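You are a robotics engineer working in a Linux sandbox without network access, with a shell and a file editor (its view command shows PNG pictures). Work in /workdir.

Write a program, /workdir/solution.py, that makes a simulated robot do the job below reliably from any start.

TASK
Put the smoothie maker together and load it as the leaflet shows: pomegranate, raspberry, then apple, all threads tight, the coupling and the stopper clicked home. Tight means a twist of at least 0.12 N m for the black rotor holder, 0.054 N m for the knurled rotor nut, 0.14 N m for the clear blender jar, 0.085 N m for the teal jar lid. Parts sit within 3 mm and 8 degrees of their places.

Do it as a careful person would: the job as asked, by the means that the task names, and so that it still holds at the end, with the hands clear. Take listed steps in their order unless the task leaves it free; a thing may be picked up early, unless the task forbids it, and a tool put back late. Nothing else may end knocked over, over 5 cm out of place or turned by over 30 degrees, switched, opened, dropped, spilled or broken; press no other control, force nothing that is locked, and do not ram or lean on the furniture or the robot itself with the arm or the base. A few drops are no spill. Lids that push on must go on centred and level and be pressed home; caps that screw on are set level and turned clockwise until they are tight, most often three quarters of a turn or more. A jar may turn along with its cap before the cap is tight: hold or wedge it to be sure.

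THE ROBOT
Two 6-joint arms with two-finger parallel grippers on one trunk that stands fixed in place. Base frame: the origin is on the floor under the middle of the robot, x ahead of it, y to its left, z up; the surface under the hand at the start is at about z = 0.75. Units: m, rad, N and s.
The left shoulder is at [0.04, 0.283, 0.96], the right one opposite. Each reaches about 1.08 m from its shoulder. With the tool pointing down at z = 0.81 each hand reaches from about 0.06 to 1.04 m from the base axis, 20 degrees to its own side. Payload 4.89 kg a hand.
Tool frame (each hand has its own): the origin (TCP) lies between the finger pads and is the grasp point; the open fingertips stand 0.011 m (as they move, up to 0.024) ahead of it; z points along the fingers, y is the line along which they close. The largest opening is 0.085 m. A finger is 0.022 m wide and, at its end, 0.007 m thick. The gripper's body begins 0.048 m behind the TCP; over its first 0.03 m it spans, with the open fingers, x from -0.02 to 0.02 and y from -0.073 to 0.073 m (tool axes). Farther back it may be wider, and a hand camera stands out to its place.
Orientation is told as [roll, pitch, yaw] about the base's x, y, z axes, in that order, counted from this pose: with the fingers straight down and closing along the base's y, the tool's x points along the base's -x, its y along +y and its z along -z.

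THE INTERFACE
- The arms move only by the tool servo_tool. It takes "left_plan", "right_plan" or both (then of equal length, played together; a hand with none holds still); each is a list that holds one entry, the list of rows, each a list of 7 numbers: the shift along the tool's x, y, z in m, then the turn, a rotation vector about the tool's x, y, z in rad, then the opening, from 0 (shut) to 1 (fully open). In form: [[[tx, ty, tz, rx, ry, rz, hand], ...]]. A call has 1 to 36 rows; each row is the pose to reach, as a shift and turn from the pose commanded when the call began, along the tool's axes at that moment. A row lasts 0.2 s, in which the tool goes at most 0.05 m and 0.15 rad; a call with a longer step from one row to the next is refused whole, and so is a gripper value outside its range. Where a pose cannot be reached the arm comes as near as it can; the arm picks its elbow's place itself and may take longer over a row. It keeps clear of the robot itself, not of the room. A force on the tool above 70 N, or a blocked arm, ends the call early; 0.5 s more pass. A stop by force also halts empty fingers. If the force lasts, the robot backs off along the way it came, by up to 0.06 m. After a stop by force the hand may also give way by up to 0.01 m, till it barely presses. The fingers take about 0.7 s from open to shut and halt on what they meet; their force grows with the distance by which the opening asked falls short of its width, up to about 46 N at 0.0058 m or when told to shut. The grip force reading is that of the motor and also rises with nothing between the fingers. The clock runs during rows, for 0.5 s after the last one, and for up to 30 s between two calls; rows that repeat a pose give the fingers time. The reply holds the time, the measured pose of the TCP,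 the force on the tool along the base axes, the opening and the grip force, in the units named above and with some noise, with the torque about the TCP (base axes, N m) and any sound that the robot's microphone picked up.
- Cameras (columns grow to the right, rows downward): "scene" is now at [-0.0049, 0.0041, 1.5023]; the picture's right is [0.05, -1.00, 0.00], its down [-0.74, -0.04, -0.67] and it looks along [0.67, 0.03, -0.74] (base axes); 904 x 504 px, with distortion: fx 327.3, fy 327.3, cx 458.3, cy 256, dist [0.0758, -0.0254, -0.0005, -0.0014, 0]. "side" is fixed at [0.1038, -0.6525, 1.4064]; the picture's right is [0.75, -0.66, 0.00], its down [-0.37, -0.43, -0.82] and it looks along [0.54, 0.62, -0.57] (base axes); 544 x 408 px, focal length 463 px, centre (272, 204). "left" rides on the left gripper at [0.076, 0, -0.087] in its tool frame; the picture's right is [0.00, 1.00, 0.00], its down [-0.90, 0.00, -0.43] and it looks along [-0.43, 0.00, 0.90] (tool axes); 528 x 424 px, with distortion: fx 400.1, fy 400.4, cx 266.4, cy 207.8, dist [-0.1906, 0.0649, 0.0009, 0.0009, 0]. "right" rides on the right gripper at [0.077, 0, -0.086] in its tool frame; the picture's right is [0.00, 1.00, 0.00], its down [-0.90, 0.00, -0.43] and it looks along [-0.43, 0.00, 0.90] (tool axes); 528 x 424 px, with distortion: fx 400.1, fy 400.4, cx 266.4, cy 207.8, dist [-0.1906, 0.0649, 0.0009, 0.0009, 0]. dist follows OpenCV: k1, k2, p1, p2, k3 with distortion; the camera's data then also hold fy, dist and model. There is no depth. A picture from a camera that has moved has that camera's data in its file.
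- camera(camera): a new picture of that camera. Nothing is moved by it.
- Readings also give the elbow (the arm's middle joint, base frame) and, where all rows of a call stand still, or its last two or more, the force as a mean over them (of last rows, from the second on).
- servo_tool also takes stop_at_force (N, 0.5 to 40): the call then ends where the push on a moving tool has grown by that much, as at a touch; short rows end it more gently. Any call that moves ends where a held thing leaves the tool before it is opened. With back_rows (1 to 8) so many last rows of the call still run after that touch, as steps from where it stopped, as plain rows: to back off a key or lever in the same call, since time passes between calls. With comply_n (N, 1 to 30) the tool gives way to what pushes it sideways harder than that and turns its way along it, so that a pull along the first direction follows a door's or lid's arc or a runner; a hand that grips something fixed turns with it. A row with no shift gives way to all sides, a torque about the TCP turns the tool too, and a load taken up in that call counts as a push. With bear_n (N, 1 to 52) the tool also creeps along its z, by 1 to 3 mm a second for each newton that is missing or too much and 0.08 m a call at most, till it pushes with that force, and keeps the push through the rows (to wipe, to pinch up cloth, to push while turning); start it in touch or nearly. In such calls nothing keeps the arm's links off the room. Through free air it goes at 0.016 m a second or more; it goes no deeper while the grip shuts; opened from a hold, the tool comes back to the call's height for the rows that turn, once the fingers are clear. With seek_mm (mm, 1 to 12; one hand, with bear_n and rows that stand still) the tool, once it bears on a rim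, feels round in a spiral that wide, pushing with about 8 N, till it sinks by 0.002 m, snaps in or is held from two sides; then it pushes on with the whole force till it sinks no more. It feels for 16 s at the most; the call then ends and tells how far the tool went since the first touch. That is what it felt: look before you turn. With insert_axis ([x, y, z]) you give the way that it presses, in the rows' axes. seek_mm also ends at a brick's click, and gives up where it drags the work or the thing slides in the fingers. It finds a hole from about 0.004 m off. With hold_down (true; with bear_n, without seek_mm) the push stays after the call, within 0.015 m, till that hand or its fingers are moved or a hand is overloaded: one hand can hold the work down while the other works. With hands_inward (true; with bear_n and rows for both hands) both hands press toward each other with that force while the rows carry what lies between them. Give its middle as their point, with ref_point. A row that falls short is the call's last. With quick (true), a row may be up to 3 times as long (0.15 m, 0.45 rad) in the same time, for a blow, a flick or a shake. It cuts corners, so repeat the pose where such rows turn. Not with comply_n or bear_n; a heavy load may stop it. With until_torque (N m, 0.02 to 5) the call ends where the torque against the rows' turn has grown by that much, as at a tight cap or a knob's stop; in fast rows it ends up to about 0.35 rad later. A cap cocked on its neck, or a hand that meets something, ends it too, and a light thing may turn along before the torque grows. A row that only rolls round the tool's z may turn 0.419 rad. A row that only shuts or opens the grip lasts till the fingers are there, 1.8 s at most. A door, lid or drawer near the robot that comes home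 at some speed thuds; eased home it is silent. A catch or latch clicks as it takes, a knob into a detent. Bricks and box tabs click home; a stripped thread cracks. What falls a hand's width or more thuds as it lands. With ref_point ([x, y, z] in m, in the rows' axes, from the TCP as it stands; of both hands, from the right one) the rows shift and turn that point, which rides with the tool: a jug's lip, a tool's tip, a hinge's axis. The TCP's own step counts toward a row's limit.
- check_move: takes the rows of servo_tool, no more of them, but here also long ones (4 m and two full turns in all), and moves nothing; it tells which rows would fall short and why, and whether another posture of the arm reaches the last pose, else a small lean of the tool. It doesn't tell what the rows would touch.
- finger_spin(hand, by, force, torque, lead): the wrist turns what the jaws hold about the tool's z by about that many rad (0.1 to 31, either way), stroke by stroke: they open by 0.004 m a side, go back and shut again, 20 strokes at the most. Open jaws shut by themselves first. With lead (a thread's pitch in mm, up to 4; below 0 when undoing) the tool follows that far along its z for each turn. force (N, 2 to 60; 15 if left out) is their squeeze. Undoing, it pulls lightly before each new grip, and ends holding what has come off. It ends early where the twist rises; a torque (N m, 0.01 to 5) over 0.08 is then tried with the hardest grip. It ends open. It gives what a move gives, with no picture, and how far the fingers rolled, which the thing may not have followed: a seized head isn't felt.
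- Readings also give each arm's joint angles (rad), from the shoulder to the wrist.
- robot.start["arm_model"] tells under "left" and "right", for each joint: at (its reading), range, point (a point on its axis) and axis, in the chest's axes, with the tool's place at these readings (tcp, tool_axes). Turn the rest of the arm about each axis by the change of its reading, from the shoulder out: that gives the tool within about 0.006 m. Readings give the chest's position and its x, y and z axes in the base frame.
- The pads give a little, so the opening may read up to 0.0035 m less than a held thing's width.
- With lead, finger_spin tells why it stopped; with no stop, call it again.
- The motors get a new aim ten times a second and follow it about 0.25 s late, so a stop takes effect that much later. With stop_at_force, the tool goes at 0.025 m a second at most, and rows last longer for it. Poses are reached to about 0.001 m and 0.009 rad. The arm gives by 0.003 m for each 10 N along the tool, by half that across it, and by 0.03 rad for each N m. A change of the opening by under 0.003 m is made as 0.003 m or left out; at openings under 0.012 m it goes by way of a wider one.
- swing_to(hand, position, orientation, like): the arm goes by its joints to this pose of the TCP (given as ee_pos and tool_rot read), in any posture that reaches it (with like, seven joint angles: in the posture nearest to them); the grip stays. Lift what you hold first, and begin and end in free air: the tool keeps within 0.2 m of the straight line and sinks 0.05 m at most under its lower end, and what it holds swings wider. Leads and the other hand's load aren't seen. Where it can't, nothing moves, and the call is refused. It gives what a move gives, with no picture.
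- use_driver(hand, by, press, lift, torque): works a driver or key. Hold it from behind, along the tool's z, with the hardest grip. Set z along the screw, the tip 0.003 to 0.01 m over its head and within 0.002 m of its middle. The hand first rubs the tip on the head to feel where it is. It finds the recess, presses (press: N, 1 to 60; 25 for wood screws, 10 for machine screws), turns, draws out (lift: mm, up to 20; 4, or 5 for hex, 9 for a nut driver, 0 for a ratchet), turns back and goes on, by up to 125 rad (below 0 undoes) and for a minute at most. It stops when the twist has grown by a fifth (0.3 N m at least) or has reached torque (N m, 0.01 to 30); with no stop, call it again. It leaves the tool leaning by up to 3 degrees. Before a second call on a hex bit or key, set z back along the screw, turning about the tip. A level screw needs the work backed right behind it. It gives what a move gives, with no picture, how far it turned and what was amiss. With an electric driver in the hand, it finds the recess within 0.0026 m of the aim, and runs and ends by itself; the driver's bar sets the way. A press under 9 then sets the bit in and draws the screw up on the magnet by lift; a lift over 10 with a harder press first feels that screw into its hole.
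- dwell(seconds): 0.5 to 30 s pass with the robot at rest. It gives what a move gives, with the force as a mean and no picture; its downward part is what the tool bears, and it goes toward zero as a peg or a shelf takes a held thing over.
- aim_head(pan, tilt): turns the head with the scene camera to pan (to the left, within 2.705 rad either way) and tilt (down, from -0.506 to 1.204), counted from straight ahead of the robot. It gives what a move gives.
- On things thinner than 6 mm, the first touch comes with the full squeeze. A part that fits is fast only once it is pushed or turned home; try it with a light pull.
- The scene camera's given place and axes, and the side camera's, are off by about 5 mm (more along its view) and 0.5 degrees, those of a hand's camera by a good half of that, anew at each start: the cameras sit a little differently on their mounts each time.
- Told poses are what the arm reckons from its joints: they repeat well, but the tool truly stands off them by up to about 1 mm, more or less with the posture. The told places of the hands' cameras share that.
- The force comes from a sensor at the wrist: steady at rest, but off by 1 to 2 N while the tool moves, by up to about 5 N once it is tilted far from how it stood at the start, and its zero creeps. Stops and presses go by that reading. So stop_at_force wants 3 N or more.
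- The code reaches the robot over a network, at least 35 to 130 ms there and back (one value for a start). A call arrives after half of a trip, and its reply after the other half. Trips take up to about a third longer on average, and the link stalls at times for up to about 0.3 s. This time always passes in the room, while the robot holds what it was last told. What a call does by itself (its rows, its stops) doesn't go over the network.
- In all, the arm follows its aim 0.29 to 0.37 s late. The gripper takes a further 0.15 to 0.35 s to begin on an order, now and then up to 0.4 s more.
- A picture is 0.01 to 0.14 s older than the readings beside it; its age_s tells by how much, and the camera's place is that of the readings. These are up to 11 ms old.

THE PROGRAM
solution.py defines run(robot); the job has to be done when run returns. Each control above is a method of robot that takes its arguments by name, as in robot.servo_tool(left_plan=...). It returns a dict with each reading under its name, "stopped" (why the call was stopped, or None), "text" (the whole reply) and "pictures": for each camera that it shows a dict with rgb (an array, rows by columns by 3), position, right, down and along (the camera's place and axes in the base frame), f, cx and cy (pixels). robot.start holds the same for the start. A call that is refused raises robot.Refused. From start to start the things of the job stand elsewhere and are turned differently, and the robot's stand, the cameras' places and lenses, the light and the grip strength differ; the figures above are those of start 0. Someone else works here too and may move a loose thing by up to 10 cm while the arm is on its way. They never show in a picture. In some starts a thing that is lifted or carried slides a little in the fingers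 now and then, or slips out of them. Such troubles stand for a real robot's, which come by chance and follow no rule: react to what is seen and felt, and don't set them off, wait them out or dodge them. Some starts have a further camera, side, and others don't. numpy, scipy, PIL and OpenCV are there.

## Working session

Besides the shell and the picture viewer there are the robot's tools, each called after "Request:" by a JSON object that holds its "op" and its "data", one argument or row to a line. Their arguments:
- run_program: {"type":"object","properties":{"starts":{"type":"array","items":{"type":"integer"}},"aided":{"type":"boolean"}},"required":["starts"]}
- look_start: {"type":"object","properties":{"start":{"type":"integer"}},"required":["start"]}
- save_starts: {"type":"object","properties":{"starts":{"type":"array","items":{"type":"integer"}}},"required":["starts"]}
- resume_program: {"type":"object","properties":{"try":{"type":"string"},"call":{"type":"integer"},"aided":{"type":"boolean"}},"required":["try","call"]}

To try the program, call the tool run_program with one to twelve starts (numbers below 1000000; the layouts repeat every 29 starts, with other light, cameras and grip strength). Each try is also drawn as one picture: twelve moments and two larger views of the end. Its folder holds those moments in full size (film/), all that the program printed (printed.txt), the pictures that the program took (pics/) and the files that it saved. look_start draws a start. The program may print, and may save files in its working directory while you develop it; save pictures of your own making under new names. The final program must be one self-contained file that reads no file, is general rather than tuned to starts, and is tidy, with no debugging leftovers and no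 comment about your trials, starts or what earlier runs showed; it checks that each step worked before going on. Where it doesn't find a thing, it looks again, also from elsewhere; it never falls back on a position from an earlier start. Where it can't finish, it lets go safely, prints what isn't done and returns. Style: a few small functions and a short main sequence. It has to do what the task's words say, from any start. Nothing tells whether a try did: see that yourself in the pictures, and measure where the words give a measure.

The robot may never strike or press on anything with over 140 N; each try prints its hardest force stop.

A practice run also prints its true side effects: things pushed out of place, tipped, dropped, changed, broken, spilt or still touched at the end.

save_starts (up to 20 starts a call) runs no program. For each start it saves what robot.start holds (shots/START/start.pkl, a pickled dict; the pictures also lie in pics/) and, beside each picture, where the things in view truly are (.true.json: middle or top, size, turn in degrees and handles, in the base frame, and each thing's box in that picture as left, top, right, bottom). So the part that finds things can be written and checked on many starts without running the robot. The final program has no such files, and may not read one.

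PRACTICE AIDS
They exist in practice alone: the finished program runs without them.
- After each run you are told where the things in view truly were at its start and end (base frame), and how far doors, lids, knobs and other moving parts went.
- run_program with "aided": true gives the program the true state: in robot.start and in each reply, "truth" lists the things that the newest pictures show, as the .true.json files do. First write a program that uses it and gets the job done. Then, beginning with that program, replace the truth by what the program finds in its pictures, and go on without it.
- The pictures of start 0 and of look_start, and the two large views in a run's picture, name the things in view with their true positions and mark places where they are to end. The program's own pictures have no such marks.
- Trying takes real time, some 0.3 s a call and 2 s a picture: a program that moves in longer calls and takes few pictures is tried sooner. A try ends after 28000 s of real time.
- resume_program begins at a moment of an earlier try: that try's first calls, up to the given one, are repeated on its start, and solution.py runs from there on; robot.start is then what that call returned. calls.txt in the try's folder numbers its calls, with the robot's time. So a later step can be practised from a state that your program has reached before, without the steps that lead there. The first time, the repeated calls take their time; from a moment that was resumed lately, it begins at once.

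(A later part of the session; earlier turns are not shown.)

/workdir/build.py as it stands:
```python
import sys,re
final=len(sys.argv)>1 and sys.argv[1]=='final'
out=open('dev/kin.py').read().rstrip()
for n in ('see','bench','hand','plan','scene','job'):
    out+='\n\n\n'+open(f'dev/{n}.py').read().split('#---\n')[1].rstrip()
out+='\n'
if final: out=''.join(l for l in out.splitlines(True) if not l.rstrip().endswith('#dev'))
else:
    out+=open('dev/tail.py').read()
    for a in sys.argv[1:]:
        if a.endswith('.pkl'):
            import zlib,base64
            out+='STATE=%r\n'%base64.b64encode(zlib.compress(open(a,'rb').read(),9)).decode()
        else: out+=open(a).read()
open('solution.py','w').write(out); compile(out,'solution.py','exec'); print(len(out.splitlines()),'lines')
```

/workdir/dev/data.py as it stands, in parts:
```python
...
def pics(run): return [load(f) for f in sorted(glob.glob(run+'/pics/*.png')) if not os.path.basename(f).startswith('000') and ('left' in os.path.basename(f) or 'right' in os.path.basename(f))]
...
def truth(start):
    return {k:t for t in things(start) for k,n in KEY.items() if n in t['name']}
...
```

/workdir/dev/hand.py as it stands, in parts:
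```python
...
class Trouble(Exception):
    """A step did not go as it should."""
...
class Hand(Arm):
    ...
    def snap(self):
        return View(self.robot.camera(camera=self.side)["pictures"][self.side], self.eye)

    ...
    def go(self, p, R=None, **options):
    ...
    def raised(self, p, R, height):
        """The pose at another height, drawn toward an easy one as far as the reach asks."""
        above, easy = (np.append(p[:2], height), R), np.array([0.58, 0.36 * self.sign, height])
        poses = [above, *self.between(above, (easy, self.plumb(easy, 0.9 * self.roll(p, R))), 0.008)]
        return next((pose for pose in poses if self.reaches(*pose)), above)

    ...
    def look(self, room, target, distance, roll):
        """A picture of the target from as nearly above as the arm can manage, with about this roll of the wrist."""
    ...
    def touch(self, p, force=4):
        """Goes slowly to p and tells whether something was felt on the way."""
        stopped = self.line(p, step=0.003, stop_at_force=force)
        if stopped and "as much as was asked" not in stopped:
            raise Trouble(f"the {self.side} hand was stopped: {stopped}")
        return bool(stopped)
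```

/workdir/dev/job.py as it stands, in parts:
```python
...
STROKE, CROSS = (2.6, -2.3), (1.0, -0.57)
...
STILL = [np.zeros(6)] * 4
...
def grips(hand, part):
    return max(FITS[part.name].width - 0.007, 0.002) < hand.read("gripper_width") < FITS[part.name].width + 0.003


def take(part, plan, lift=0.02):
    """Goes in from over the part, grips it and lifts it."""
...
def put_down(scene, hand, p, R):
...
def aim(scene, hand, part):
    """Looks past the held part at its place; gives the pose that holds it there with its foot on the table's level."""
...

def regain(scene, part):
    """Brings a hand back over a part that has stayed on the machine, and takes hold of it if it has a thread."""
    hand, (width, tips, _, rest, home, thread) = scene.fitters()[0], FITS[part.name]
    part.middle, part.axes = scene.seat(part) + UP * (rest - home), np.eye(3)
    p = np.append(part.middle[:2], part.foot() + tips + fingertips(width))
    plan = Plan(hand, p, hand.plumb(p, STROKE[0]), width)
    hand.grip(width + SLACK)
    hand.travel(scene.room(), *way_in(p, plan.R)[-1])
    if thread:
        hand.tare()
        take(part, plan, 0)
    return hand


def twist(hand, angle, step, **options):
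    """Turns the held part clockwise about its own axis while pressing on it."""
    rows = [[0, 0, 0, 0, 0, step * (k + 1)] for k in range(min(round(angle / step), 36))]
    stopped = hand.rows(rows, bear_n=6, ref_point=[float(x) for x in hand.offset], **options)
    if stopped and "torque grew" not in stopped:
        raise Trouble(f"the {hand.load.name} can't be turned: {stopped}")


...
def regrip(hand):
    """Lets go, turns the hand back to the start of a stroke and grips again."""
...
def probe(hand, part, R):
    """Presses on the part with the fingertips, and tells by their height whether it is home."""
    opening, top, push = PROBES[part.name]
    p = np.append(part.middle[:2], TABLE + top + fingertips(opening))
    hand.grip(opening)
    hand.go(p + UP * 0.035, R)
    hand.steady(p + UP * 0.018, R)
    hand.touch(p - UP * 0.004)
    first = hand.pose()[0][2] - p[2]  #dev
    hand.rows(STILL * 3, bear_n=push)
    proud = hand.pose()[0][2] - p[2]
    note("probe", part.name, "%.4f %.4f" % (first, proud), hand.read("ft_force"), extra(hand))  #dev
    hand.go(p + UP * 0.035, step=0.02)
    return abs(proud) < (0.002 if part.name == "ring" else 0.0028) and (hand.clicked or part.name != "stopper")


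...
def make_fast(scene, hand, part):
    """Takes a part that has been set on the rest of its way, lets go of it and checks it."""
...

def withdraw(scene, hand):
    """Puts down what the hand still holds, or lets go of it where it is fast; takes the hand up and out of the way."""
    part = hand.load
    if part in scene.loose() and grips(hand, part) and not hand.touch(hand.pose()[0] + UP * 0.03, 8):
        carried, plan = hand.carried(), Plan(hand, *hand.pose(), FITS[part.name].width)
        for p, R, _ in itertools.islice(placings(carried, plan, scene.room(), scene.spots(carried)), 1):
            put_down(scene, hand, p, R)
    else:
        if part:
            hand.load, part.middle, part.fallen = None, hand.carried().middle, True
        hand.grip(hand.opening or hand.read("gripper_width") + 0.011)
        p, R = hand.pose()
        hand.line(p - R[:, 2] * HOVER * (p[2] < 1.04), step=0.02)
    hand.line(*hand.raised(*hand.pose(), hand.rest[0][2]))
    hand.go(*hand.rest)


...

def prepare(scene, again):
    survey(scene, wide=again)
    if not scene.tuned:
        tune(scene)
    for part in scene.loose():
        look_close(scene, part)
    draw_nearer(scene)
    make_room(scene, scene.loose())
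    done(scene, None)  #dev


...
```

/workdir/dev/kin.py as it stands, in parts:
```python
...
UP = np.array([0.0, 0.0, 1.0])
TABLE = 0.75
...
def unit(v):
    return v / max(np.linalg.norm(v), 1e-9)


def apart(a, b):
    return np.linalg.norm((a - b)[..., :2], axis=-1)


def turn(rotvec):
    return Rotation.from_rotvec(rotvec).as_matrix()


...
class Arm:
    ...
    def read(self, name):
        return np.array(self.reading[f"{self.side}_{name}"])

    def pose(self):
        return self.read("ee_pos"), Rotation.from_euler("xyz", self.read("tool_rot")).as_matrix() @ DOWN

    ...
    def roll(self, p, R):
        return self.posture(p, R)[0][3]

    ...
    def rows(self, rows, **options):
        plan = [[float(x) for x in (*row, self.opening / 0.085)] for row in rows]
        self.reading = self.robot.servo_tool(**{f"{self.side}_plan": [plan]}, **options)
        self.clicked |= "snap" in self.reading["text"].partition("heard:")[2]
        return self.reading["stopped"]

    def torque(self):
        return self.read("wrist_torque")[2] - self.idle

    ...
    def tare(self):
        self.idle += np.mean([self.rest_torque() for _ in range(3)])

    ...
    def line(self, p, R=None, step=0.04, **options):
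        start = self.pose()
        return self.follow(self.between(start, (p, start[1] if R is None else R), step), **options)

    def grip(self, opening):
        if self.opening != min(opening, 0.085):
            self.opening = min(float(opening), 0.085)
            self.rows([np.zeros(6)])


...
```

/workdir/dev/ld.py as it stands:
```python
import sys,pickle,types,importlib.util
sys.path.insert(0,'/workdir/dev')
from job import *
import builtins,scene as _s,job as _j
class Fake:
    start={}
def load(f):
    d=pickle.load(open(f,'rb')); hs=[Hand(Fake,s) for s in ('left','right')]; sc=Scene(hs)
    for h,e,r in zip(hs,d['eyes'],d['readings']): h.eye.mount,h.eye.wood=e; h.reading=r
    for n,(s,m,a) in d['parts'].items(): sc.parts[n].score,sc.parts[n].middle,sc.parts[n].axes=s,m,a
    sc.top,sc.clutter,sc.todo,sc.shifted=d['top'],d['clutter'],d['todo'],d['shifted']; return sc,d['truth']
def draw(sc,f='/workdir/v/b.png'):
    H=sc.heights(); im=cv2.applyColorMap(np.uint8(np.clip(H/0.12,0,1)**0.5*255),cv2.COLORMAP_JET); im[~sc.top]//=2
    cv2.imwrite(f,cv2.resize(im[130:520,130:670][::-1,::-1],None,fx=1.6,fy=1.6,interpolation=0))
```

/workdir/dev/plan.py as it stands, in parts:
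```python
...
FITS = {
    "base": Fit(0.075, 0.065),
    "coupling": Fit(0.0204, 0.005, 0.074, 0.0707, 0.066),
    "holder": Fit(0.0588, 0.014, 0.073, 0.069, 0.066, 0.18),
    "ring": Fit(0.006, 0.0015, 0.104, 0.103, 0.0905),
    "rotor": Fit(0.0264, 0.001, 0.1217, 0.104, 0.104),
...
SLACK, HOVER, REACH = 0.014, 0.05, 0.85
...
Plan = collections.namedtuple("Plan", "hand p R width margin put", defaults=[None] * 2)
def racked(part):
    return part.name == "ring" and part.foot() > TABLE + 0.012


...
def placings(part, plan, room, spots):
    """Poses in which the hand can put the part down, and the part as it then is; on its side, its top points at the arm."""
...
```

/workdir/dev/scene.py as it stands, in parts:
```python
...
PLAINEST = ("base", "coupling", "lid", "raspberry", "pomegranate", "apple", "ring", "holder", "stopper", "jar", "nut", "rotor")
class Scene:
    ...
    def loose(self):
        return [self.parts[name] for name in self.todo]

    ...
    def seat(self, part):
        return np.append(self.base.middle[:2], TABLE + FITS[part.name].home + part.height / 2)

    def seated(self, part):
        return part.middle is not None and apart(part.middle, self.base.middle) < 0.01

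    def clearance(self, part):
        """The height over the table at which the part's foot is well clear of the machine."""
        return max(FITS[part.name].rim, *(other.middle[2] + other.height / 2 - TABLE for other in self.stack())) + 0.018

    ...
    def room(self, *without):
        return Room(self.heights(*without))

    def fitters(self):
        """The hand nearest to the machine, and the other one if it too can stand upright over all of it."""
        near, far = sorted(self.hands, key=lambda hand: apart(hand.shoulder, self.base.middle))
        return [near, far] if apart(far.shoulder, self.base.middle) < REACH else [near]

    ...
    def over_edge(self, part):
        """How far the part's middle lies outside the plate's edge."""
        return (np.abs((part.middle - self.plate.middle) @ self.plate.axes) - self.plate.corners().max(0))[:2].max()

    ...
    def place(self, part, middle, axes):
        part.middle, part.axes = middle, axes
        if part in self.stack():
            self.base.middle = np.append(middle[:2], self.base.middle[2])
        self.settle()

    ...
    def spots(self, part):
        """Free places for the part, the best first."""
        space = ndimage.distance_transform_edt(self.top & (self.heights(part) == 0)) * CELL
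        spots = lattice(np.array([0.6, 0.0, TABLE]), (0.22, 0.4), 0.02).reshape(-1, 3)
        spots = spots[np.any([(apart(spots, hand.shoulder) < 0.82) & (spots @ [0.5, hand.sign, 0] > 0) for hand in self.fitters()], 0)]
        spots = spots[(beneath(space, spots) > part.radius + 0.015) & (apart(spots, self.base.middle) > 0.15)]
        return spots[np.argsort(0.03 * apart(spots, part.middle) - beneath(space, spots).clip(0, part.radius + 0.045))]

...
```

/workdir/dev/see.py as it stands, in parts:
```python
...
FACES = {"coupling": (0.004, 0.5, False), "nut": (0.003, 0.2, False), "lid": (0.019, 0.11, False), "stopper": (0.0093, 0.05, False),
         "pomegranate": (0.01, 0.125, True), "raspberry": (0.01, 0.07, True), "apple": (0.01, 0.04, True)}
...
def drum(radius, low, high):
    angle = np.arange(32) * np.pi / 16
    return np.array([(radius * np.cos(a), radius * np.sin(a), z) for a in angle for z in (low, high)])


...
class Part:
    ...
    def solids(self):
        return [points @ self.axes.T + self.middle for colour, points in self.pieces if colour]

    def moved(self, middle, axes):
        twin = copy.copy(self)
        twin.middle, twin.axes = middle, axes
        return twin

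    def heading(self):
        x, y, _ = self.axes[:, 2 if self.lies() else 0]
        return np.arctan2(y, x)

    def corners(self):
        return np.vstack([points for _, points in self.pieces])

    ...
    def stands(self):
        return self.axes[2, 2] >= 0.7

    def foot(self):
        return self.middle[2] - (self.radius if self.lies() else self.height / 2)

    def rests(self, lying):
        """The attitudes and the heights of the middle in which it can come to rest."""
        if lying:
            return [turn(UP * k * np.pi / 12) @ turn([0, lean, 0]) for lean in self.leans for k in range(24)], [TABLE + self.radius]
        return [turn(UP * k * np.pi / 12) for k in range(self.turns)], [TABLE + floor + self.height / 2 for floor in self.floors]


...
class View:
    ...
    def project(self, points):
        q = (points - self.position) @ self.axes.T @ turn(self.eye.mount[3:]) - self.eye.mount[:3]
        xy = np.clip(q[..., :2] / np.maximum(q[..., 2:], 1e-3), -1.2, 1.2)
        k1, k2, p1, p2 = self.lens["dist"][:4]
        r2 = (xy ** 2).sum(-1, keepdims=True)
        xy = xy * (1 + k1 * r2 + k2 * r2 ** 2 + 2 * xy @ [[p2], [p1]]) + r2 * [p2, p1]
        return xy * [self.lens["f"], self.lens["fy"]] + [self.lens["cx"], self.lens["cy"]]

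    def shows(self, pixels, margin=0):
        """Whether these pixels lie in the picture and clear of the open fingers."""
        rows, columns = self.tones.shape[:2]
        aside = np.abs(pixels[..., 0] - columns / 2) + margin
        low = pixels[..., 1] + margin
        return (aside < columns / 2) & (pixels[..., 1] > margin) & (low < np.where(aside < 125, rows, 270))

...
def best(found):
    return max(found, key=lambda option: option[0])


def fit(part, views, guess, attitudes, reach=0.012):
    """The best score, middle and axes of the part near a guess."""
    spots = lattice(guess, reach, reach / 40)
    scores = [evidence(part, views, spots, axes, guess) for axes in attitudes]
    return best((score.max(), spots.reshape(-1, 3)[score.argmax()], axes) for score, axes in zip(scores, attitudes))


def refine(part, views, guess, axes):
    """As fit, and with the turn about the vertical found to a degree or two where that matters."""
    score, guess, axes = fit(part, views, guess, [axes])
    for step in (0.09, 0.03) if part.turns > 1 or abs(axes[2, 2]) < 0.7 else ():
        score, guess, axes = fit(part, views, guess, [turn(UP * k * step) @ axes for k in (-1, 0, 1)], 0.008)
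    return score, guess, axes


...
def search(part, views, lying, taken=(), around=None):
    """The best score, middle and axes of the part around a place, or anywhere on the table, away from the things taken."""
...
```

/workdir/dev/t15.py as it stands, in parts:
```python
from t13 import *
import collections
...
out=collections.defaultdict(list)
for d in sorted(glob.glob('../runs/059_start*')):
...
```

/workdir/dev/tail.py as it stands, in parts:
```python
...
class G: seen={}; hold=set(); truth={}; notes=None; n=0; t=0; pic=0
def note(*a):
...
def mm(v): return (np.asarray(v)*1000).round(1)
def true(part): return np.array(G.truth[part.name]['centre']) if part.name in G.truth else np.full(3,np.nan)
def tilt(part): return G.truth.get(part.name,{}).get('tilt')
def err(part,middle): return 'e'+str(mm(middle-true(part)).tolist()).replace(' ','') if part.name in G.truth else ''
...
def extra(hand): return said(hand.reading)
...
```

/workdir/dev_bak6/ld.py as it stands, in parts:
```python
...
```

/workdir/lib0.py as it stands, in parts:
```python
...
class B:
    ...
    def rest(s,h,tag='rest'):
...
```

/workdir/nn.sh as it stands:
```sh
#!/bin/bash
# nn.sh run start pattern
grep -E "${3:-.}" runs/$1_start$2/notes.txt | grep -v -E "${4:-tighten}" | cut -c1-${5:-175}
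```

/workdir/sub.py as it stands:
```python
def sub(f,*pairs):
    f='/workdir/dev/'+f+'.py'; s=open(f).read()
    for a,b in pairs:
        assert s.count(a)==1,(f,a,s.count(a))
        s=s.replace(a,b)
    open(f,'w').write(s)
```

```bash
cd /workdir; ./nn.sh 061 22 "held.*pome|slid" xx 120; ./nn.sh 061 8 "held.*pome|slid" xx 120; cd dev; cat > t20.py <<'E'
import sys,glob,os,pickle; sys.path.insert(0,'/workdir/dev')
import builtins; builtins.note=lambda *a:None; builtins.err=builtins.tilt=builtins.mm=lambda *a:""
from data import *
from ld import *
def getrun(d):
    f=sorted(glob.glob(f'/workdir/runs/{d}/scene*.pkl'),key=lambda f:int(f.split('scene')[-1][:-4]))[0]; sc,T=load(f); H={h.side:h for h in sc.hands}
    P=sorted(pics('/workdir/runs/'+d),key=lambda x:int(x['file'].split('/')[-1].split('_')[0]))
    return sc,T,[View(x,H[x['side']].eye) for x in P]
if __name__=='__main__':
    sc,T,V=getrun(sys.argv[1]); V=V[:16]; p=sc.parts['nut']; tiles=[]
    for g in (np.array(T['nut']['centre']),p.middle):
        print(fit(p,V,g,[np.eye(3)])[:2]); row=[]
        for v in V:
            px=v.project(g)
            if v.shows(px,8):
                print('%.2f'%fit(p,[v],g,[np.eye(3)],.004)[0],end=' '); x,y=np.int32(px)
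                row.append(cv2.resize(np.pad(v.lens['rgb'],((30,30),(30,30),(0,0)))[y:y+60,x:x+60,::-1],None,fx=2.5,fy=2.5))
        tiles.append(np.hstack((row+[row[0]*0]*8)[:8])); print()
    cv2.imwrite('/workdir/v/a.png',np.vstack(tiles))
E
python3 t20.py 061_start25
```

```text
[127 t271 p34] held 6.0 pomegranate true [-1.2,0.1,-0.4] tilt 10 w 0.0455
[733 t1331 p111] held 8.0 pomegranate true [-0.0,-0.2,4.9] tilt 0 w 0.0455
[733 t1331 p111] TROUBLE the pomegranate has slid in the fingers ['assemble', 'go_on', 'set_on']
[740 t1342 p112] held 12.0 pomegranate true [-0.1,-0.1,6.8] tilt 0 w 0.0455
[886 t1614 p165] held 8.0 pomegranate true [-0.3,-0.4,4.3] tilt 0 w 0.0455
[886 t1614 p165] TROUBLE the pomegranate has slid in the fingers ['assemble', 'go_on', 'set_on']
[893 t1624 p166] held 8.1 pomegranate true [-0.4,-0.0,4.4] tilt 0 w 0.0455
[965 t1759 p193] held 0.0 pomegranate true [0.9,-0.0,0.1] tilt 0 w 0.0458
[217 t455 p63] held 0.0 pomegranate true [-2.0,0.1,0.7] tilt 1 w 0.0465
[726 t1411 p107] held 10.0 pomegranate true [-0.6,-0.4,5.7] tilt 0 w 0.0455
[726 t1411 p107] TROUBLE the pomegranate has slid in the fingers ['assemble', 'go_on', 'set_on']
[733 t1423 p108] held 10.0 pomegranate true [-0.6,-0.2,5.3] tilt 0 w 0.0455
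[808 t1557 p136] held 0.0 pomegranate true [-1.6,-0.1,0.6] tilt 1 w 0.0455
(np.float64(0.36587107423189524), array([0.5247, 0.0346, 0.756 ]))
0.46 0.60 0.59 0.13 0.59 0.24 0.18 
(np.float64(0.36563596555164884), array([ 0.7917, -0.5751,  0.756 ]))
0.51 
```

View /workdir/v/a.png

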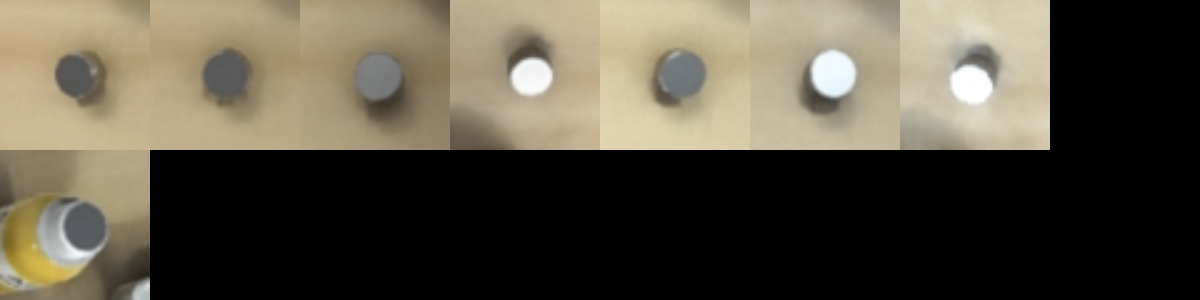

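```bash
cd /workdir; python3 - <<'E'
from sub import sub
sub('see',('"steel": ((-0.4, 0.0, -0.27), (0.6, 0.1, 0.12))','"steel": ((-0.2, 0.0, -0.27), (0.9, 0.1, 0.13))'),
('(0.4 if len(views) > 4 else 1e-6)','(0.8 if len(views) > 4 else 1e-6)'))
E
cd dev; cat > t21.py <<'E'
from t20 import *
for d in sys.argv[1:]:
    sc,T,V=getrun(d); V=V[:16]; T=truth(int(d.split('start')[1])); out=''
    for n,p in sc.parts.items():
        if n in T: p.middle=np.array(T[n]['centre'])
    for n in ('stopper','nut','rotor'):
        p=sc.parts[n]; others=[sc.parts[k] for k in PLAINEST[:PLAINEST.index(n)]]+[p]
        t=fit(p,V,p.middle,p.rests(False)[0])[0]; b=search(p,V,False,others); w=min(fit(p,[v],p.middle,p.rests(False)[0],.005)[0] for v in V if v.shows(v.project(p.middle),25))
        out+=' %s %.2f/%.2f(%.2f,%.2f) w%.2f'%(n[:3],t,b[0],*b[1][:2],w)
    print(d[9:],out,flush=True)
E
export OMP_NUM_THREADS=1; (timeout 570 python3 t21.py 061_start{5,8,13,15,16,17,18,19,21,22,25,27} > /tmp/a.txt 2>&1 & timeout 570 python3 t21.py 054_start{1,2,4,6,10,12,14,23,24,28} 060_start{3,20} > /tmp/b.txt 2>&1; wait); cat /tmp/a.txt /tmp/b.txt; python3 t15.py | grep -E "nut"
```

```text
5  sto 0.62/0.29(0.69,-0.16) w0.60 nut 0.52/0.30(0.67,-0.22) w0.58 rot 0.34/0.25(0.68,-0.22) w0.42
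8  sto 0.63/0.30(0.74,-0.31) w0.65 nut 0.56/0.31(0.74,-0.31) w0.59 rot 0.37/0.25(0.74,-0.32) w0.41
13  sto 0.61/0.31(0.81,-0.17) w0.68 nut 0.50/0.33(0.81,-0.17) w0.47 rot 0.37/0.25(0.81,-0.17) w0.38
15  sto 0.62/0.30(0.70,-0.15) w0.65 nut 0.56/0.32(0.69,-0.15) w0.60 rot 0.39/0.26(0.70,-0.15) w0.41
16  sto 0.61/0.29(0.71,-0.10) w0.70 nut 0.54/0.31(0.92,-0.10) w0.56 rot 0.30/0.26(0.92,-0.10) w0.36
17  sto 0.57/0.29(0.67,-0.08) w0.65 nut 0.56/0.31(0.87,0.25) w0.65 rot 0.38/0.25(0.88,-0.14) w0.48
18  sto 0.59/0.29(0.59,-0.20) w0.56 nut 0.51/0.30(0.81,-0.19) w0.54 rot 0.37/0.25(0.59,-0.20) w0.40
19  sto 0.60/0.30(0.69,-0.20) w0.66 nut 0.55/0.31(0.69,-0.20) w0.57 rot 0.39/0.27(0.69,-0.20) w0.44
21  sto 0.50/0.30(0.75,-0.16) w0.71 nut 0.50/0.31(0.75,-0.17) w0.62 rot 0.33/0.25(0.75,-0.16) w0.41
22  sto 0.62/0.28(0.71,-0.18) w0.62 nut 0.56/0.32(0.71,-0.18) w0.58 rot 0.42/0.27(0.71,-0.18) w0.50
25  sto 0.61/0.30(0.53,0.03) w0.64 nut 0.45/0.30(0.83,-0.17) w0.39 rot 0.33/0.25(0.83,-0.17) w0.33
27  sto 0.59/0.30(0.72,-0.25) w0.69 nut 0.56/0.32(0.72,-0.25) w0.66 rot 0.34/0.25(0.72,-0.25) w0.39
1  sto 0.62/0.30(0.70,-0.14) w0.60 nut 0.50/0.31(0.91,-0.14) w0.47 rot 0.35/0.26(0.70,-0.20) w0.41
2  sto 0.62/0.29(0.70,-0.17) w0.65 nut 0.52/0.32(0.70,-0.17) w0.42 rot 0.39/0.26(0.70,-0.17) w0.43
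4  sto 0.61/0.30(0.74,-0.11) w0.63 nut 0.50/0.31(0.74,-0.11) w0.57 rot 0.37/0.25(0.74,-0.05) w0.42
6  sto 0.61/0.29(0.69,-0.10) w0.69 nut 0.51/0.34(0.91,-0.11) w0.42 rot 0.37/0.26(0.69,-0.16) w0.44
10  sto 0.61/0.30(0.64,-0.20) w0.64 nut 0.50/0.31(0.64,-0.20) w0.29 rot 0.35/0.25(0.64,-0.20) w0.40
12  sto 0.61/0.29(0.67,-0.19) w0.69 nut 0.54/0.31(0.67,-0.19) w0.65 rot 0.37/0.26(0.68,-0.19) w0.38
14  sto 0.58/0.28(0.68,-0.33) w0.54 nut 0.50/0.29(0.88,-0.26) w0.58 rot 0.33/0.23(0.90,-0.32) w0.31
23  sto 0.63/0.29(0.74,-0.16) w0.63 nut 0.50/0.30(0.74,-0.16) w0.58 rot 0.38/0.25(0.74,-0.16) w0.45
24  sto 0.62/0.30(0.69,-0.10) w0.64 nut 0.54/0.32(0.69,-0.16) w0.39 rot 0.38/0.27(0.69,-0.16) w0.43
28  sto 0.63/0.30(0.69,-0.15) w0.65 nut 0.52/0.31(0.69,-0.15) w0.54 rot 0.40/0.26(0.91,-0.15) w0.44
3  sto 0.64/0.29(0.69,-0.10) w0.67 nut 0.55/0.30(0.69,-0.16) w0.56 rot 0.33/0.25(0.69,-0.16) w0.37
20  sto 0.61/0.32(0.60,-0.19) w0.58 nut 0.53/0.35(0.60,-0.19) w0.52 rot 0.36/0.27(0.60,-0.20) w0.36
nut          I +0.19/0.65/0.898 +0.20/0.69/0.731 +0.18/0.70/1.043 +0.18/0.67/0.846 +0.20/0.62/0.655
nut          L -0.14/0.52/0.312 -0.09/0.63/0.305 -0.07/0.56/0.202 -0.13/0.42/0.456 -0.14/0.45/0.346
nut          U +0.17/0.74/0.023 +0.06/0.79/0.042 +0.18/0.71/0.022 +0.20/0.65/0.029 +0.09/0.84/0.021 +0.18/0.68/0.012
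```

```bash
cd /workdir; python3 - <<'E'
from sub import sub
sub('see',('score[apart(spots, other.middle) < other.radius + 0.008] = 0','score[other.outside(spots) < 0.008] = 0'),
('''    def lies(self):''','''    def outside(self, points):
        """How far the points lie outside the box round it, seen from above."""
        return (np.abs((points - self.middle) * [1, 1, 0] @ self.axes) - self.corners().max(0) - UP * self.stands()).max(-1)

    def lies(self):'''))
sub('scene',('''    def over_edge(self, part):
        """How far the part's middle lies outside the plate's edge."""
        return (np.abs((part.middle - self.plate.middle) @ self.plate.axes) - self.plate.corners().max(0))[:2].max()

''',''),
('''            if part.middle is not None and (self.over_edge(part) < 0 or part.foot() < TABLE + 0.012):
                part.middle = part.middle + UP * (TABLE + self.plate.height * (self.over_edge(part) < 0) - part.foot())
''','''            if part.middle is not None and not racked(part):
                part.middle = part.middle + UP * (TABLE + self.plate.height * (self.plate.outside(part.middle) < 0) - part.foot())
'''),
('abs(self.over_edge(part))','abs(self.plate.outside(part.middle))'),
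('''        self.plate.score, self.plate.middle, self.plate.axes = search(self.plate, views, False)
''',''),
('''        if self.base.score:
''','''        self.plate.score, self.plate.middle, self.plate.axes = search(self.plate, views, False)
        if self.base.score:
'''),
('''search(part, views, lying, taken) for lying in {False, may_lie})
''','''search(part, views, lying, taken + [self.plate] * part.lone)
                                                 for lying in {False, may_lie})
            part.fallen |= part.lies()
'''))
E
grep -n "racked\|over_edge" dev/{plan,scene,job}.py | cut -c1-160
```

```text
dev/plan.py:26:def racked(part):
dev/plan.py:71:    kind = rack_grasps if racked(part) else lying_grasps if part.lies() else grasps
dev/scene.py:55:            if part.middle is not None and not racked(part):
dev/scene.py:129:        if not part.stands() or racked(part) or abs(self.plate.outside(part.middle)) < part.radius + 0.002:
dev/job.py:86:    hand.touch(plan.p + plan.R[:, 2] * 0.003 * racked(part), 4 if racked(part) else 6)
```

```bash
cd /workdir; python3 - <<'E'
from sub import sub
sub('see',('''        """How far the points lie outside the box round it, seen from above."""
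        return (np.abs((points - self.middle) * [1, 1, 0] @ self.axes) - self.corners().max(0) - UP * self.stands()).max(-1)
''','''        """How far the points lie outside its outline, seen from above."""
        ways = turn(UP * self.heading()) @ drum(1, 0, 0)[::4].T
        return ((points - self.middle) @ ways - (self.corners() @ self.axes.T @ ways).max(0)).max(-1)
'''))
sub('scene',('''            if part.middle is not None and not racked(part):
''','''            if part.middle is not None and (self.plate.outside(part.middle) < 0 or part.foot() < TABLE + 0.012):
'''),('''            part.fallen |= part.lies()
''',''))
sub('job',('if part.fallen and part.name in FACES:','if part.name in FACES and (part.fallen or part.lies()):'),
('TRIES = 4','TRIES = 6'),
('''    hand.rows(STILL * 3, bear_n=push)
''','''    for force in np.linspace(5, push, push // 14 + 1):
        hand.rows(STILL * 3, bear_n=float(force))
'''),
('"ring": (0.052, 0.0953, 6)','"ring": (0.052, 0.0953, 5)'))
sub('scene',('part.fallen = part.lies()','part.fallen = False'))
E
cd dev; sed -i 's/\]+\[p\]$/]+[p,sc.plate]/' t21.py; cat >> t21.py <<'E'
E
export OMP_NUM_THREADS=1; (timeout 570 python3 t21.py 061_start{5,8,13,16,17,25} > /tmp/a.txt 2>&1 & timeout 570 python3 t21.py 054_start{1,6,14,28} 060_start{3,20} > /tmp/b.txt 2>&1; wait); cat /tmp/a.txt /tmp/b.txt; python3 - <<'E'
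from t20 import *
sc,T,V=getrun('061_start19'); p=sc.parts['nut']
for k in (60,71,84):
    v=V[k-1]; g=v.position+(v.axes.T@unit(np.array([0,-.145,1])))*0.15
    print([refine(p,[v],*fit(p,[v],np.append(g[:2],h[0]),a,.03)[1:])[0].round(2) for a,h in map(p.rests,(False,True))])
E
```

```text
5  sto 0.62/0.23(1.02,0.14) w0.60 nut 0.52/0.28(0.94,-0.52) w0.58 rot 0.34/0.18(0.94,-0.52) w0.42
8  sto 0.63/0.25(1.02,-0.03) w0.65 nut 0.56/0.26(0.99,0.08) w0.59 rot 0.37/0.18(0.95,-0.47) w0.41
13  sto 0.61/0.28(0.61,-0.05) w0.68 nut 0.50/0.27(0.83,0.16) w0.47 rot 0.37/0.20(0.85,-0.58) w0.38
16  sto 0.61/0.24(0.66,0.19) w0.70 nut 0.54/0.23(0.97,-0.32) w0.56 rot 0.30/0.19(0.90,-0.39) w0.36
17  sto 0.57/0.27(0.97,0.10) w0.65 nut 0.56/0.31(0.87,0.25) w0.65 rot 0.38/0.19(0.67,-0.56) w0.48
25  sto 0.61/0.30(0.53,0.03) w0.64 nut 0.45/0.29(0.77,0.16) w0.39 rot 0.33/0.20(0.79,-0.58) w0.33
1  sto 0.62/0.28(0.96,0.04) w0.60 nut 0.50/0.26(0.89,0.19) w0.47 rot 0.35/0.18(0.90,-0.43) w0.41
6  sto 0.61/0.25(0.98,0.13) w0.69 nut 0.51/0.29(0.89,0.26) w0.42 rot 0.37/0.19(0.67,-0.56) w0.44
14  sto 0.58/0.20(0.96,-0.05) w0.54 nut 0.50/0.27(0.84,0.09) w0.58 rot 0.33/0.16(0.82,-0.46) w0.31
28  sto 0.63/0.28(0.62,-0.12) w0.65 nut 0.52/0.26(0.89,0.20) w0.54 rot 0.40/0.18(0.89,-0.52) w0.44
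3  sto 0.64/0.26(0.98,0.10) w0.67 nut 0.55/0.24(0.91,0.21) w0.56 rot 0.33/0.18(0.89,-0.45) w0.37
20  sto 0.61/0.28(0.92,-0.03) w0.58 nut 0.53/0.27(0.85,-0.63) w0.52 rot 0.36/0.18(0.85,-0.64) w0.36
[np.float64(0.71), np.float64(0.73)]
[np.float64(0.47), np.float64(0.55)]
[np.float64(0.43), np.float64(0.37)]
```

```bash
cd /workdir/dev; python3 - <<'E'
from t20 import *
sc,T,V=getrun('061_start19'); p=sc.parts['nut']; tiles=[]
for k in (60,71,84):
    v=V[k-1]; g=v.position+(v.axes.T@unit(np.array([0,-.145,1])))*0.15; im=v.lens['rgb'][...,::-1].copy()
    im=cv2.resize(im,None,fx=3,fy=3)
    for (a,h),c in zip(map(p.rests,(False,True)),((0,255,0),(0,0,255))):
        s,m,ax=refine(p,[v],*fit(p,[v],np.append(g[:2],h[0]),a,.03)[1:])
        cv2.polylines(im,[cv2.convexHull(np.int32(3*v.project(p.moved(m,ax).solids()[0])+1))],True,c,1)
    x,y=np.int32(3*v.project(m)); tiles.append(im[y-170:y+170,x-170:x+170]); print(v.axes[2])
cv2.imwrite('/workdir/v/a.png',np.hstack(tiles))
E
```

```text
[ 0.3275  0.22   -0.9189]
[-0.1414 -0.0022 -0.9899]
[-0.1354  0.032  -0.9903]
```

View /workdir/v/a.png

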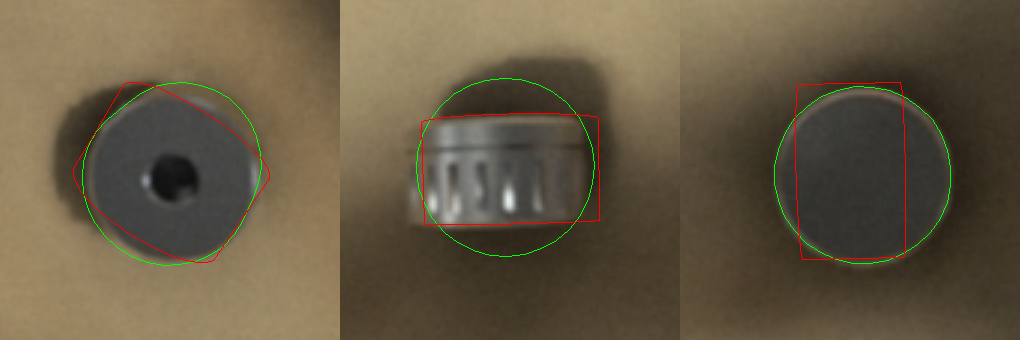

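```bash
cd /workdir; python3 - <<'E'
from sub import sub
sub('scene',('''        found = [refine(part, [view], *fit(part, [view], np.append(part.middle[:2], heights[0]), attitudes, 0.03)[1:])
                 for attitudes, heights in map(part.rests, (False, True))]
        self.place(part, *best(found)[1:])
''','''        standing, lying = (refine(part, [view], *fit(part, [view], np.append(part.middle[:2], heights[0]), attitudes, 0.03)[1:])
                           for attitudes, heights in map(part.rests, (False, True)))
        self.place(part, *(lying if lying[0] > standing[0] + 0.03 else standing)[1:])
'''),('(found[0][0], found[1][0])','(standing[0], lying[0])'))
E
cat > dev/x5.py <<'E'

_screw=screw
def screw(hand,part):
    _screw(hand,part); T=[]
    for k in range(8):
        if hand.roll(*hand.pose())<-2.4: regrip(hand)
        hand.rows([[0,0,0,0,0,.02*(k+1)*(j+1)/2] for j in range(2)],bear_n=6+2*k,ref_point=[float(x) for x in hand.offset]); T.append(hand.torque())
    hand.snap(); note('OVER',part.name,np.array(T).round(2),G.truth['base'].get('yaw'),extra(hand))
E
cat > dev/x6.py <<'E'

_set_on=set_on; DROPPED=set()
def set_on(scene,hand,part):
    if part.name in DROPPED: return _set_on(scene,hand,part)
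    DROPPED.add(part.name); p,R=aim(scene,hand,part); hand.go(p+UP*scene.clearance(part),R,step=.02)
    hand.touch(p+UP*(FITS[part.name].rim+np.random.uniform(.002,.018)))
    hand.opening=float(hand.read('gripper_width'))+.006; hand.rows([np.zeros(6)]*6); hand.snap()
    note('DROP',part.name,'tilt',tilt(part),mm(true(part)-scene.seat(part)))
    raise Trouble('dropped for practice')
E
python3 build.py dev/x5.py
```

```text
1360 lines
```

Request:
{"op": "run_program", "data": {
  "starts": [25],
  "aided": true
}}

```text
start 25: the program ran to its end; ended at 1650 s after 932 calls; force stops 0; side effects: none; picture: runs/062_start25/film.png
truly, at the start (base frame, m): white motor base middle [0.649, -0.06, 0.788], turned -105.0 degrees; pink sealing ring middle [0.675, 0.186, 0.768], turned -104.0 degrees; steel rotor middle [0.764, 0.164, 0.771], turned -104.0 degrees; frozen pomegranate puck middle [0.772, -0.208, 0.77], turned -169.0 degrees; frozen raspberry puck middle [0.525, -0.287, 0.763], turned 100.0 degrees; frozen apple puck middle [0.778, 0.062, 0.763], turned 15.0 degrees; orange drive coupling middle [0.516, -0.056, 0.757], turned -139.0 degrees; black rotor holder middle [0.438, 0.058, 0.777], turned 106.0 degrees; knurled rotor nut middle [0.525, 0.034, 0.756], turned 35.0 degrees; clear blender jar middle [0.941, 0.142, 0.779], turned -134.0 degrees; teal jar lid middle [0.513, -0.144, 0.76], turned 72.0 degrees; white stopper middle [0.82, -0.117, 0.759], turned 37.0 degrees; red bottle cap middle [0.58, -0.395, 0.758], turned -90.0 degrees; pink bottle cap middle [0.645, -0.395, 0.758], turned -90.0 degrees; small drying board middle [0.717, 0.175, 0.76], turned -104.0 degrees; pomegranate shot bottle middle [0.72, -0.395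, 0.79], turned -90.0 degrees
truly, at the end (base frame, m): white motor base middle [0.648, -0.061, 0.788], turned 173.0 degrees; pink sealing ring middle [0.648, -0.061, 0.843], turned -157.0 degrees; steel rotor middle [0.649, -0.061, 0.859], turned -72.0 degrees; frozen pomegranate puck middle [0.646, -0.063, 0.889], turned -111.0 degrees; frozen raspberry puck middle [0.651, -0.059, 0.915], turned 159.0 degrees; frozen apple puck middle [0.651, -0.061, 0.941], turned 39.0 degrees; orange drive coupling middle [0.648, -0.061, 0.823], turned 173.0 degrees; black rotor holder middle [0.648, -0.061, 0.844], turned -96.0 degrees; knurled rotor nut middle [0.648, -0.061, 0.871], turned 40.0 degrees; clear blender jar middle [0.648, -0.061, 0.906], turned -133.0 degrees; teal jar lid middle [0.648, -0.061, 0.97], turned 16.0 degrees; white stopper middle [0.648, -0.061, 0.983], turned 176.0 degrees; black carrying handle middle [0.575, -0.67, 0.77], turned -90.0 degrees
Trouble: the jar has slid in the fingers
The smoothie maker is put together and loaded.
```

```bash
cd /workdir; ./nn.sh 062 25 "OVER|crack|probe (coupling|stopper)|held.*jar|TROUBLE" xx 190; python3 build.py dev/x6.py
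```

```text
[106 t249 p30] held 5.7 jar true [-0.0,0.1,1.4] tilt 0 w 0.058
[159 t350 p35] probe coupling 0.0050 -0.0002 [-13.7,-6.1,45.7] ['heard: snap']
[214 t434 p41] OVER holder [0.2,0.21,0.21,0.6,0.7,0.81,0.85,0.91] -129.000 
[485 t914 p58] OVER nut [0.36,0.33,0.4,0.46,0.36,0.19,0.08,0.15] -130.000 
[514 t959 p63] held 14.0 jar true [0.8,-0.2,18.5] tilt 1 w 0.0575
[514 t959 p63] TROUBLE the jar has slid in the fingers ['assemble', 'go_on', 'set_on']
[518 t967 p64] held 14.0 jar true [0.7,-0.4,18.7] tilt 2 w 0.0575
[596 t1105 p91] held 0.0 jar true [-1.0,-0.7,-0.7] tilt 0 w 0.0588
[650 t1199 p92] OVER jar [0.55,0.66,0.82,0.87,0.88,0.89,1.03,1.15] -161.000 
[863 t1545 p116] OVER lid [0.14,0.14,0.16,0.56,1.0,1.04,1.13,1.35] 173.000 
[923 t1636 p121] probe stopper 0.0017 -0.0003 [-9.6,-6.1,47.9] 
1361 lines
```

Request:
{"op": "run_program", "data": {
  "starts": [18,27],
  "aided": true
}}

```text
start 18: the program ran to its end; ended at 1517 s after 692 calls; force stops 0; side effects: none; picture: runs/063_start18/film.png
truly, at the start (base frame, m): white motor base middle [0.765, 0.018, 0.788], turned 0.0 degrees; pink sealing ring middle [0.615, 0.159, 0.768], turned -90.0 degrees; steel rotor middle [0.706, 0.158, 0.771], turned -90.0 degrees; frozen pomegranate puck middle [0.771, -0.094, 0.763], turned -144.0 degrees; frozen raspberry puck middle [0.6, 0.003, 0.763], turned -80.0 degrees; frozen apple puck middle [0.675, -0.108, 0.763], turned 154.0 degrees; orange drive coupling middle [0.584, -0.117, 0.757], turned -135.0 degrees; black rotor holder middle [0.497, 0.11, 0.777], turned -13.0 degrees; knurled rotor nut middle [0.658, -0.035, 0.756], turned 45.0 degrees; clear blender jar middle [0.898, 0.134, 0.779], turned -92.0 degrees;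 teal jar lid middle [0.464, 0.009, 0.76], turned -89.0 degrees; white stopper middle [0.513, -0.065, 0.759], turned 47.0 degrees; small drying board middle [0.658, 0.159, 0.76], turned -90.0 degrees; red bottle cap middle [0.58, -0.395, 0.758], turned -90.0 degrees; long white plate middle [0.7, -0.23, 0.753], turned -90.0 degrees; pink bottle cap middle [0.645, -0.395, 0.758], turned -90.0 degrees
truly, at the end (base frame, m): white motor base middle [0.765, 0.018, 0.788], turned -1.0 degrees; pink sealing ring middle [0.4, 0.158, 0.752], turned 146.0 degrees; steel rotor middle [0.706, 0.158, 0.771], turned -90.0 degrees; frozen pomegranate puck middle [0.771, -0.094, 0.763], turned -144.0 degrees; frozen raspberry puck middle [0.6, 0.003, 0.763], turned -80.0 degrees; frozen apple puck middle [0.675, -0.108, 0.763], turned 154.0 degrees; orange drive coupling middle [0.77, 0.03, 0.826], turned -58.0 degrees; black rotor holder middle [0.502, -0.161, 0.777], turned 39.0 degrees; knurled rotor nut middle [0.658, -0.035, 0.756], turned 45.0 degrees; clear blender jar middle [0.819, 0.16, 0.811], turned 127.0 degrees; teal jar lid middle [0.464, 0.009, 0.76], turned -89.0 degrees; white stopper middle [0.513, -0.065, 0.759], turned 47.0 degrees; black carrying handle middle [0.575, -0.67, 0.77], turned -90.0 degrees
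Trouble: dropped for practice
Trouble: dropped for practice
Trouble: the holder doesn't get tight
Trouble: the holder doesn't go in
Trouble: the holder doesn't go in
Trouble: the holder doesn't go in
Trouble: the holder doesn't go in
Not done: holder, ring, rotor, nut, jar, pomegranate, raspberry, apple, lid, stopper

start 27: the program ran to its end; ended at 879 s after 437 calls; force stops 0; side effects: none; picture: runs/063_start27/film.png
truly, at the start (base frame, m): white motor base middle [0.676, -0.019, 0.788], turned 167.0 degrees; pink sealing ring middle [0.883, 0.134, 0.768], turned -108.0 degrees; steel rotor middle [0.97, 0.105, 0.771], turned -108.0 degrees; frozen pomegranate puck middle [0.916, -0.323, 0.763], turned -83.0 degrees; frozen raspberry puck middle [0.734, -0.313, 0.763], turned 61.0 degrees; frozen apple puck middle [0.709, -0.193, 0.77], turned 110.0 degrees; orange drive coupling middle [0.728, -0.123, 0.757], turned -159.0 degrees; black rotor holder middle [0.832, -0.054, 0.777], turned -93.0 degrees; knurled rotor nut middle [0.781, 0.215, 0.756], turned -172.0 degrees; clear blender jar middle [0.938, -0.061, 0.779], turned 83.0 degrees; teal jar lid middle [0.597, 0.13, 0.76], turned 14.0 degrees; white stopper middle [0.857, -0.336, 0.759], turned 179.0 degrees; red bottle cap middle [0.73, -0.395, 0.758], turned -90.0 degrees; pink bottle cap middle [0.73, -0.465, 0.758], turned -90.0 degrees; pink bottle cap middle [0.795, -0.395, 0.758], turned -90.0 degrees; yellow bottle cap middle [0.73, -0.535, 0.758], turned -90.0 degrees
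truly, at the end (base frame, m): white motor base middle [0.676, -0.019, 0.788], turned 167.0 degrees; pink sealing ring middle [0.738, 0.138, 0.752], turned -159.0 degrees; steel rotor middle [0.619, -0.161, 0.755], turned -92.0 degrees; frozen pomegranate puck middle [0.916, -0.323, 0.763], turned -83.0 degrees; frozen raspberry puck middle [0.734, -0.313, 0.763], turned 61.0 degrees; frozen apple puck middle [0.64, -0.261, 0.763], turned 109.0 degrees; orange drive coupling middle [0.678, -0.016, 0.829], turned -81.0 degrees; black rotor holder middle [0.832, -0.054, 0.777], turned -93.0 degrees; knurled rotor nut middle [0.781, 0.215, 0.756], turned -172.0 degrees; clear blender jar middle [0.541, -0.101, 0.811], turned 159.0 degrees; teal jar lid middle [0.597, 0.13, 0.76], turned 14.0 degrees; white stopper middle [0.857, -0.336, 0.759], turned 179.0 degrees
Trouble: the right hand was stopped: stopped in row 1 (right hand): the held thing left the tool; the commanded pose is now the measured one
Trouble: the coupling is not home
Trouble: the coupling is not to be seen
Trouble: the coupling is not to be seen
Trouble: the coupling is not to be seen
Trouble: the coupling is not to be seen
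Not done: coupling, holder, ring, rotor, nut, jar, pomegranate, raspberry, apple, lid, stopper
```

```bash
cd /workdir; grep -h weight runs/06*/notes.txt runs/054*/notes.txt | head -4; ./nn.sh 063 18 "DROP|probe" xx 130 | head -4; ./nn.sh 063 27 "DROP|probe|TROUBLE" xx 200 | head -4; for d in runs/061* runs/054* runs/062*; do awk '/ set coupling/{c=0;on=1} on&&/snap/{c++} /DONE coupling/{printf "%d ",c; on=0}' $d/notes.txt; done; echo;  for d in runs/061*; do grep -c snap $d/notes.txt; done | tr '\n' ' '
```

```text
[77 t182 p25] weight [1.2,0.1,-12.8] [-0.0,-0.3,17.2]
[76 t186 p25] weight [-3.5,-0.1,-3.8]
[76 t185 p25] weight [-3.6,-3.9,-4.2]
[76 t174 p25] weight [-4.2,-0.8,-3.0]
[152 t329 p39] DROP coupling tilt 90 [5.2,13.6,3.0]
[175 t377 p39] probe coupling 0.0048 -0.0005 [-5.6,1.7,47.1] 
[255 t520 p66] DROP holder tilt 5 [2.1,3.2,8.5]
[177 t385 p42] TROUBLE the right hand was stopped: stopped in row 1 (right hand): the held thing left the tool; the commanded pose is now the measured one ['assemble', 'go_on', 'set_on', 'touch']
[200 t430 p42] probe coupling 0.0121 0.0100 [-4.5,-6.0,46.5] 
[214 t452 p42] probe coupling 0.0104 0.0100 [-5.4,-6.9,47.5] 
[216 t455 p42] TROUBLE the coupling is not home ['assemble', 'recover', 'make_fast']
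2 1 1 2 2 1 1 2 2 2 1 2 2 2 2 1 2 2 2 2 2 2 
4 3 3 4 4 3 3 4 0 4 4 3 
```

```bash
cd /workdir; awk '$1>=174 && $1<=177' runs/063_start27/log.txt | cut -c1-200; python3 - <<'E'
from sub import sub
s=open('dev/job.py').read()
a=s.index('def regain(scene, part):'); b=s.index('def twist(')
s=s[:a]+s[b:]
a=s.index('def withdraw(scene, hand):'); b=s.index('def prepare(')
s=s[:a]+'''def lay_aside(scene, hand):
    """Puts what the hand holds down on the table, unless it is fast on the machine; tells whether it did."""
    part = hand.load
    if part not in scene.loose() or not grips(hand, part) or hand.touch(hand.pose()[0] + UP * 0.03, 8):
        return False
    carried, plan = hand.carried(), Plan(hand, *hand.pose(), FITS[part.name].width)
    for p, R, _ in placings(carried, plan, scene.room(), scene.spots(carried)):
        put_down(scene, hand, p, R)
        return True
    raise Trouble(f"there is no place for the {part.name}")


def withdraw(scene, hand):
    """Empties the hand and takes it up and out of the way."""
    if not lay_aside(scene, hand):
        if hand.load:
            hand.load.middle, hand.load.fallen, hand.load = hand.carried().middle, True, None
        hand.grip(hand.opening or hand.read("gripper_width") + 0.011)
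        p, R = hand.pose()
        hand.line(p - R[:, 2] * HOVER * (p[2] < 1.04), step=0.02)
    hand.line(*hand.raised(*hand.pose(), hand.rest[0][2]))
    hand.go(*hand.rest)


def regain(scene, hand, part):
    """Looks at a part that was left on the machine and takes hold of it, unless it is one that sinks out of reach."""
    fall = FITS[part.name].rest - FITS[part.name].home
    guess = scene.seat(part) + UP * fall
    view = hand.look(scene.room(), guess, 0.2, STROKE[0])
    if fall < 0.01:
        score, part.middle, part.axes = best(fit(part, [view], guess, part.rests(lying)[0], 0.024) for lying in {False, part.name in FACES})
        note("regain", part.name, "%.2f" % score, part.lies(), mm(part.middle - guess), err(part, part.middle), tilt(part))  #dev
        if score < 0.45 * part.score:
            raise Trouble(f"the {part.name} is not on the machine")
        part.middle = part.middle + UP * (guess[2] - part.height / 2 - part.foot())
        found = (lying_grasps if part.lies() else grasps)(part, [0.0])
        plan = Plan(hand, *min(found, key=lambda grasp: abs(hand.roll(*grasp[:2]) - 1.5) + 9 * grasp[1][2, 2]))
        hand.grip(plan.width + SLACK)
        hand.tare()
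        take(part, plan, 0)
        part.fallen = True


def recover(scene, part):
    """Finishes a part that was left on the machine, or lays it aside. If both fail, it has to be sought on the table."""
    hand = scene.fitters()[0]
    try:
        regain(scene, hand, part)
        if not lay_aside(scene, hand):
            make_fast(scene, hand, part)
    except Trouble:
        part.middle, part.fallen = None, True
        raise


'''+s[b:]
open('dev/job.py','w').write(s)
sub('job',('(hand.clicked or part.name != "stopper")','(hand.clicked or part.name not in ("coupling", "stopper"))'))
sub('scene',('apart(part.middle, self.base.middle) < 0.01','apart(part.middle, self.base.middle) < 0.02'))
E
python3 build.py dev/x6.py
```

```text
174 servo_  t382.3 n1 g0 R [0.655,-0.0141,0.9359] [0.002,0.0,2.995] F[0.3,-0.1,-0.2] T[0.01,0.01,0.02] w0.0167 
175 camera camera=right 
176 servo_  t384.4 n4 g0 R [0.6767,-0.018,0.8728] [-0.011,0.005,2.995] F[-0.1,0.3,-0.1] T[-0.04,-0.04,0.02] w0.0155 
177 servo_ stop_at_force=4 t385.0 n1 g0 R [0.6767,-0.0179,0.8729] [-0.011,0.005,2.995] F[0.3,0.3,0.3] T[-0.04,0.0,0.02] w0.0 ['stopped in row 1 (right hand): the held thing left the tool; the commande
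1376 lines
```

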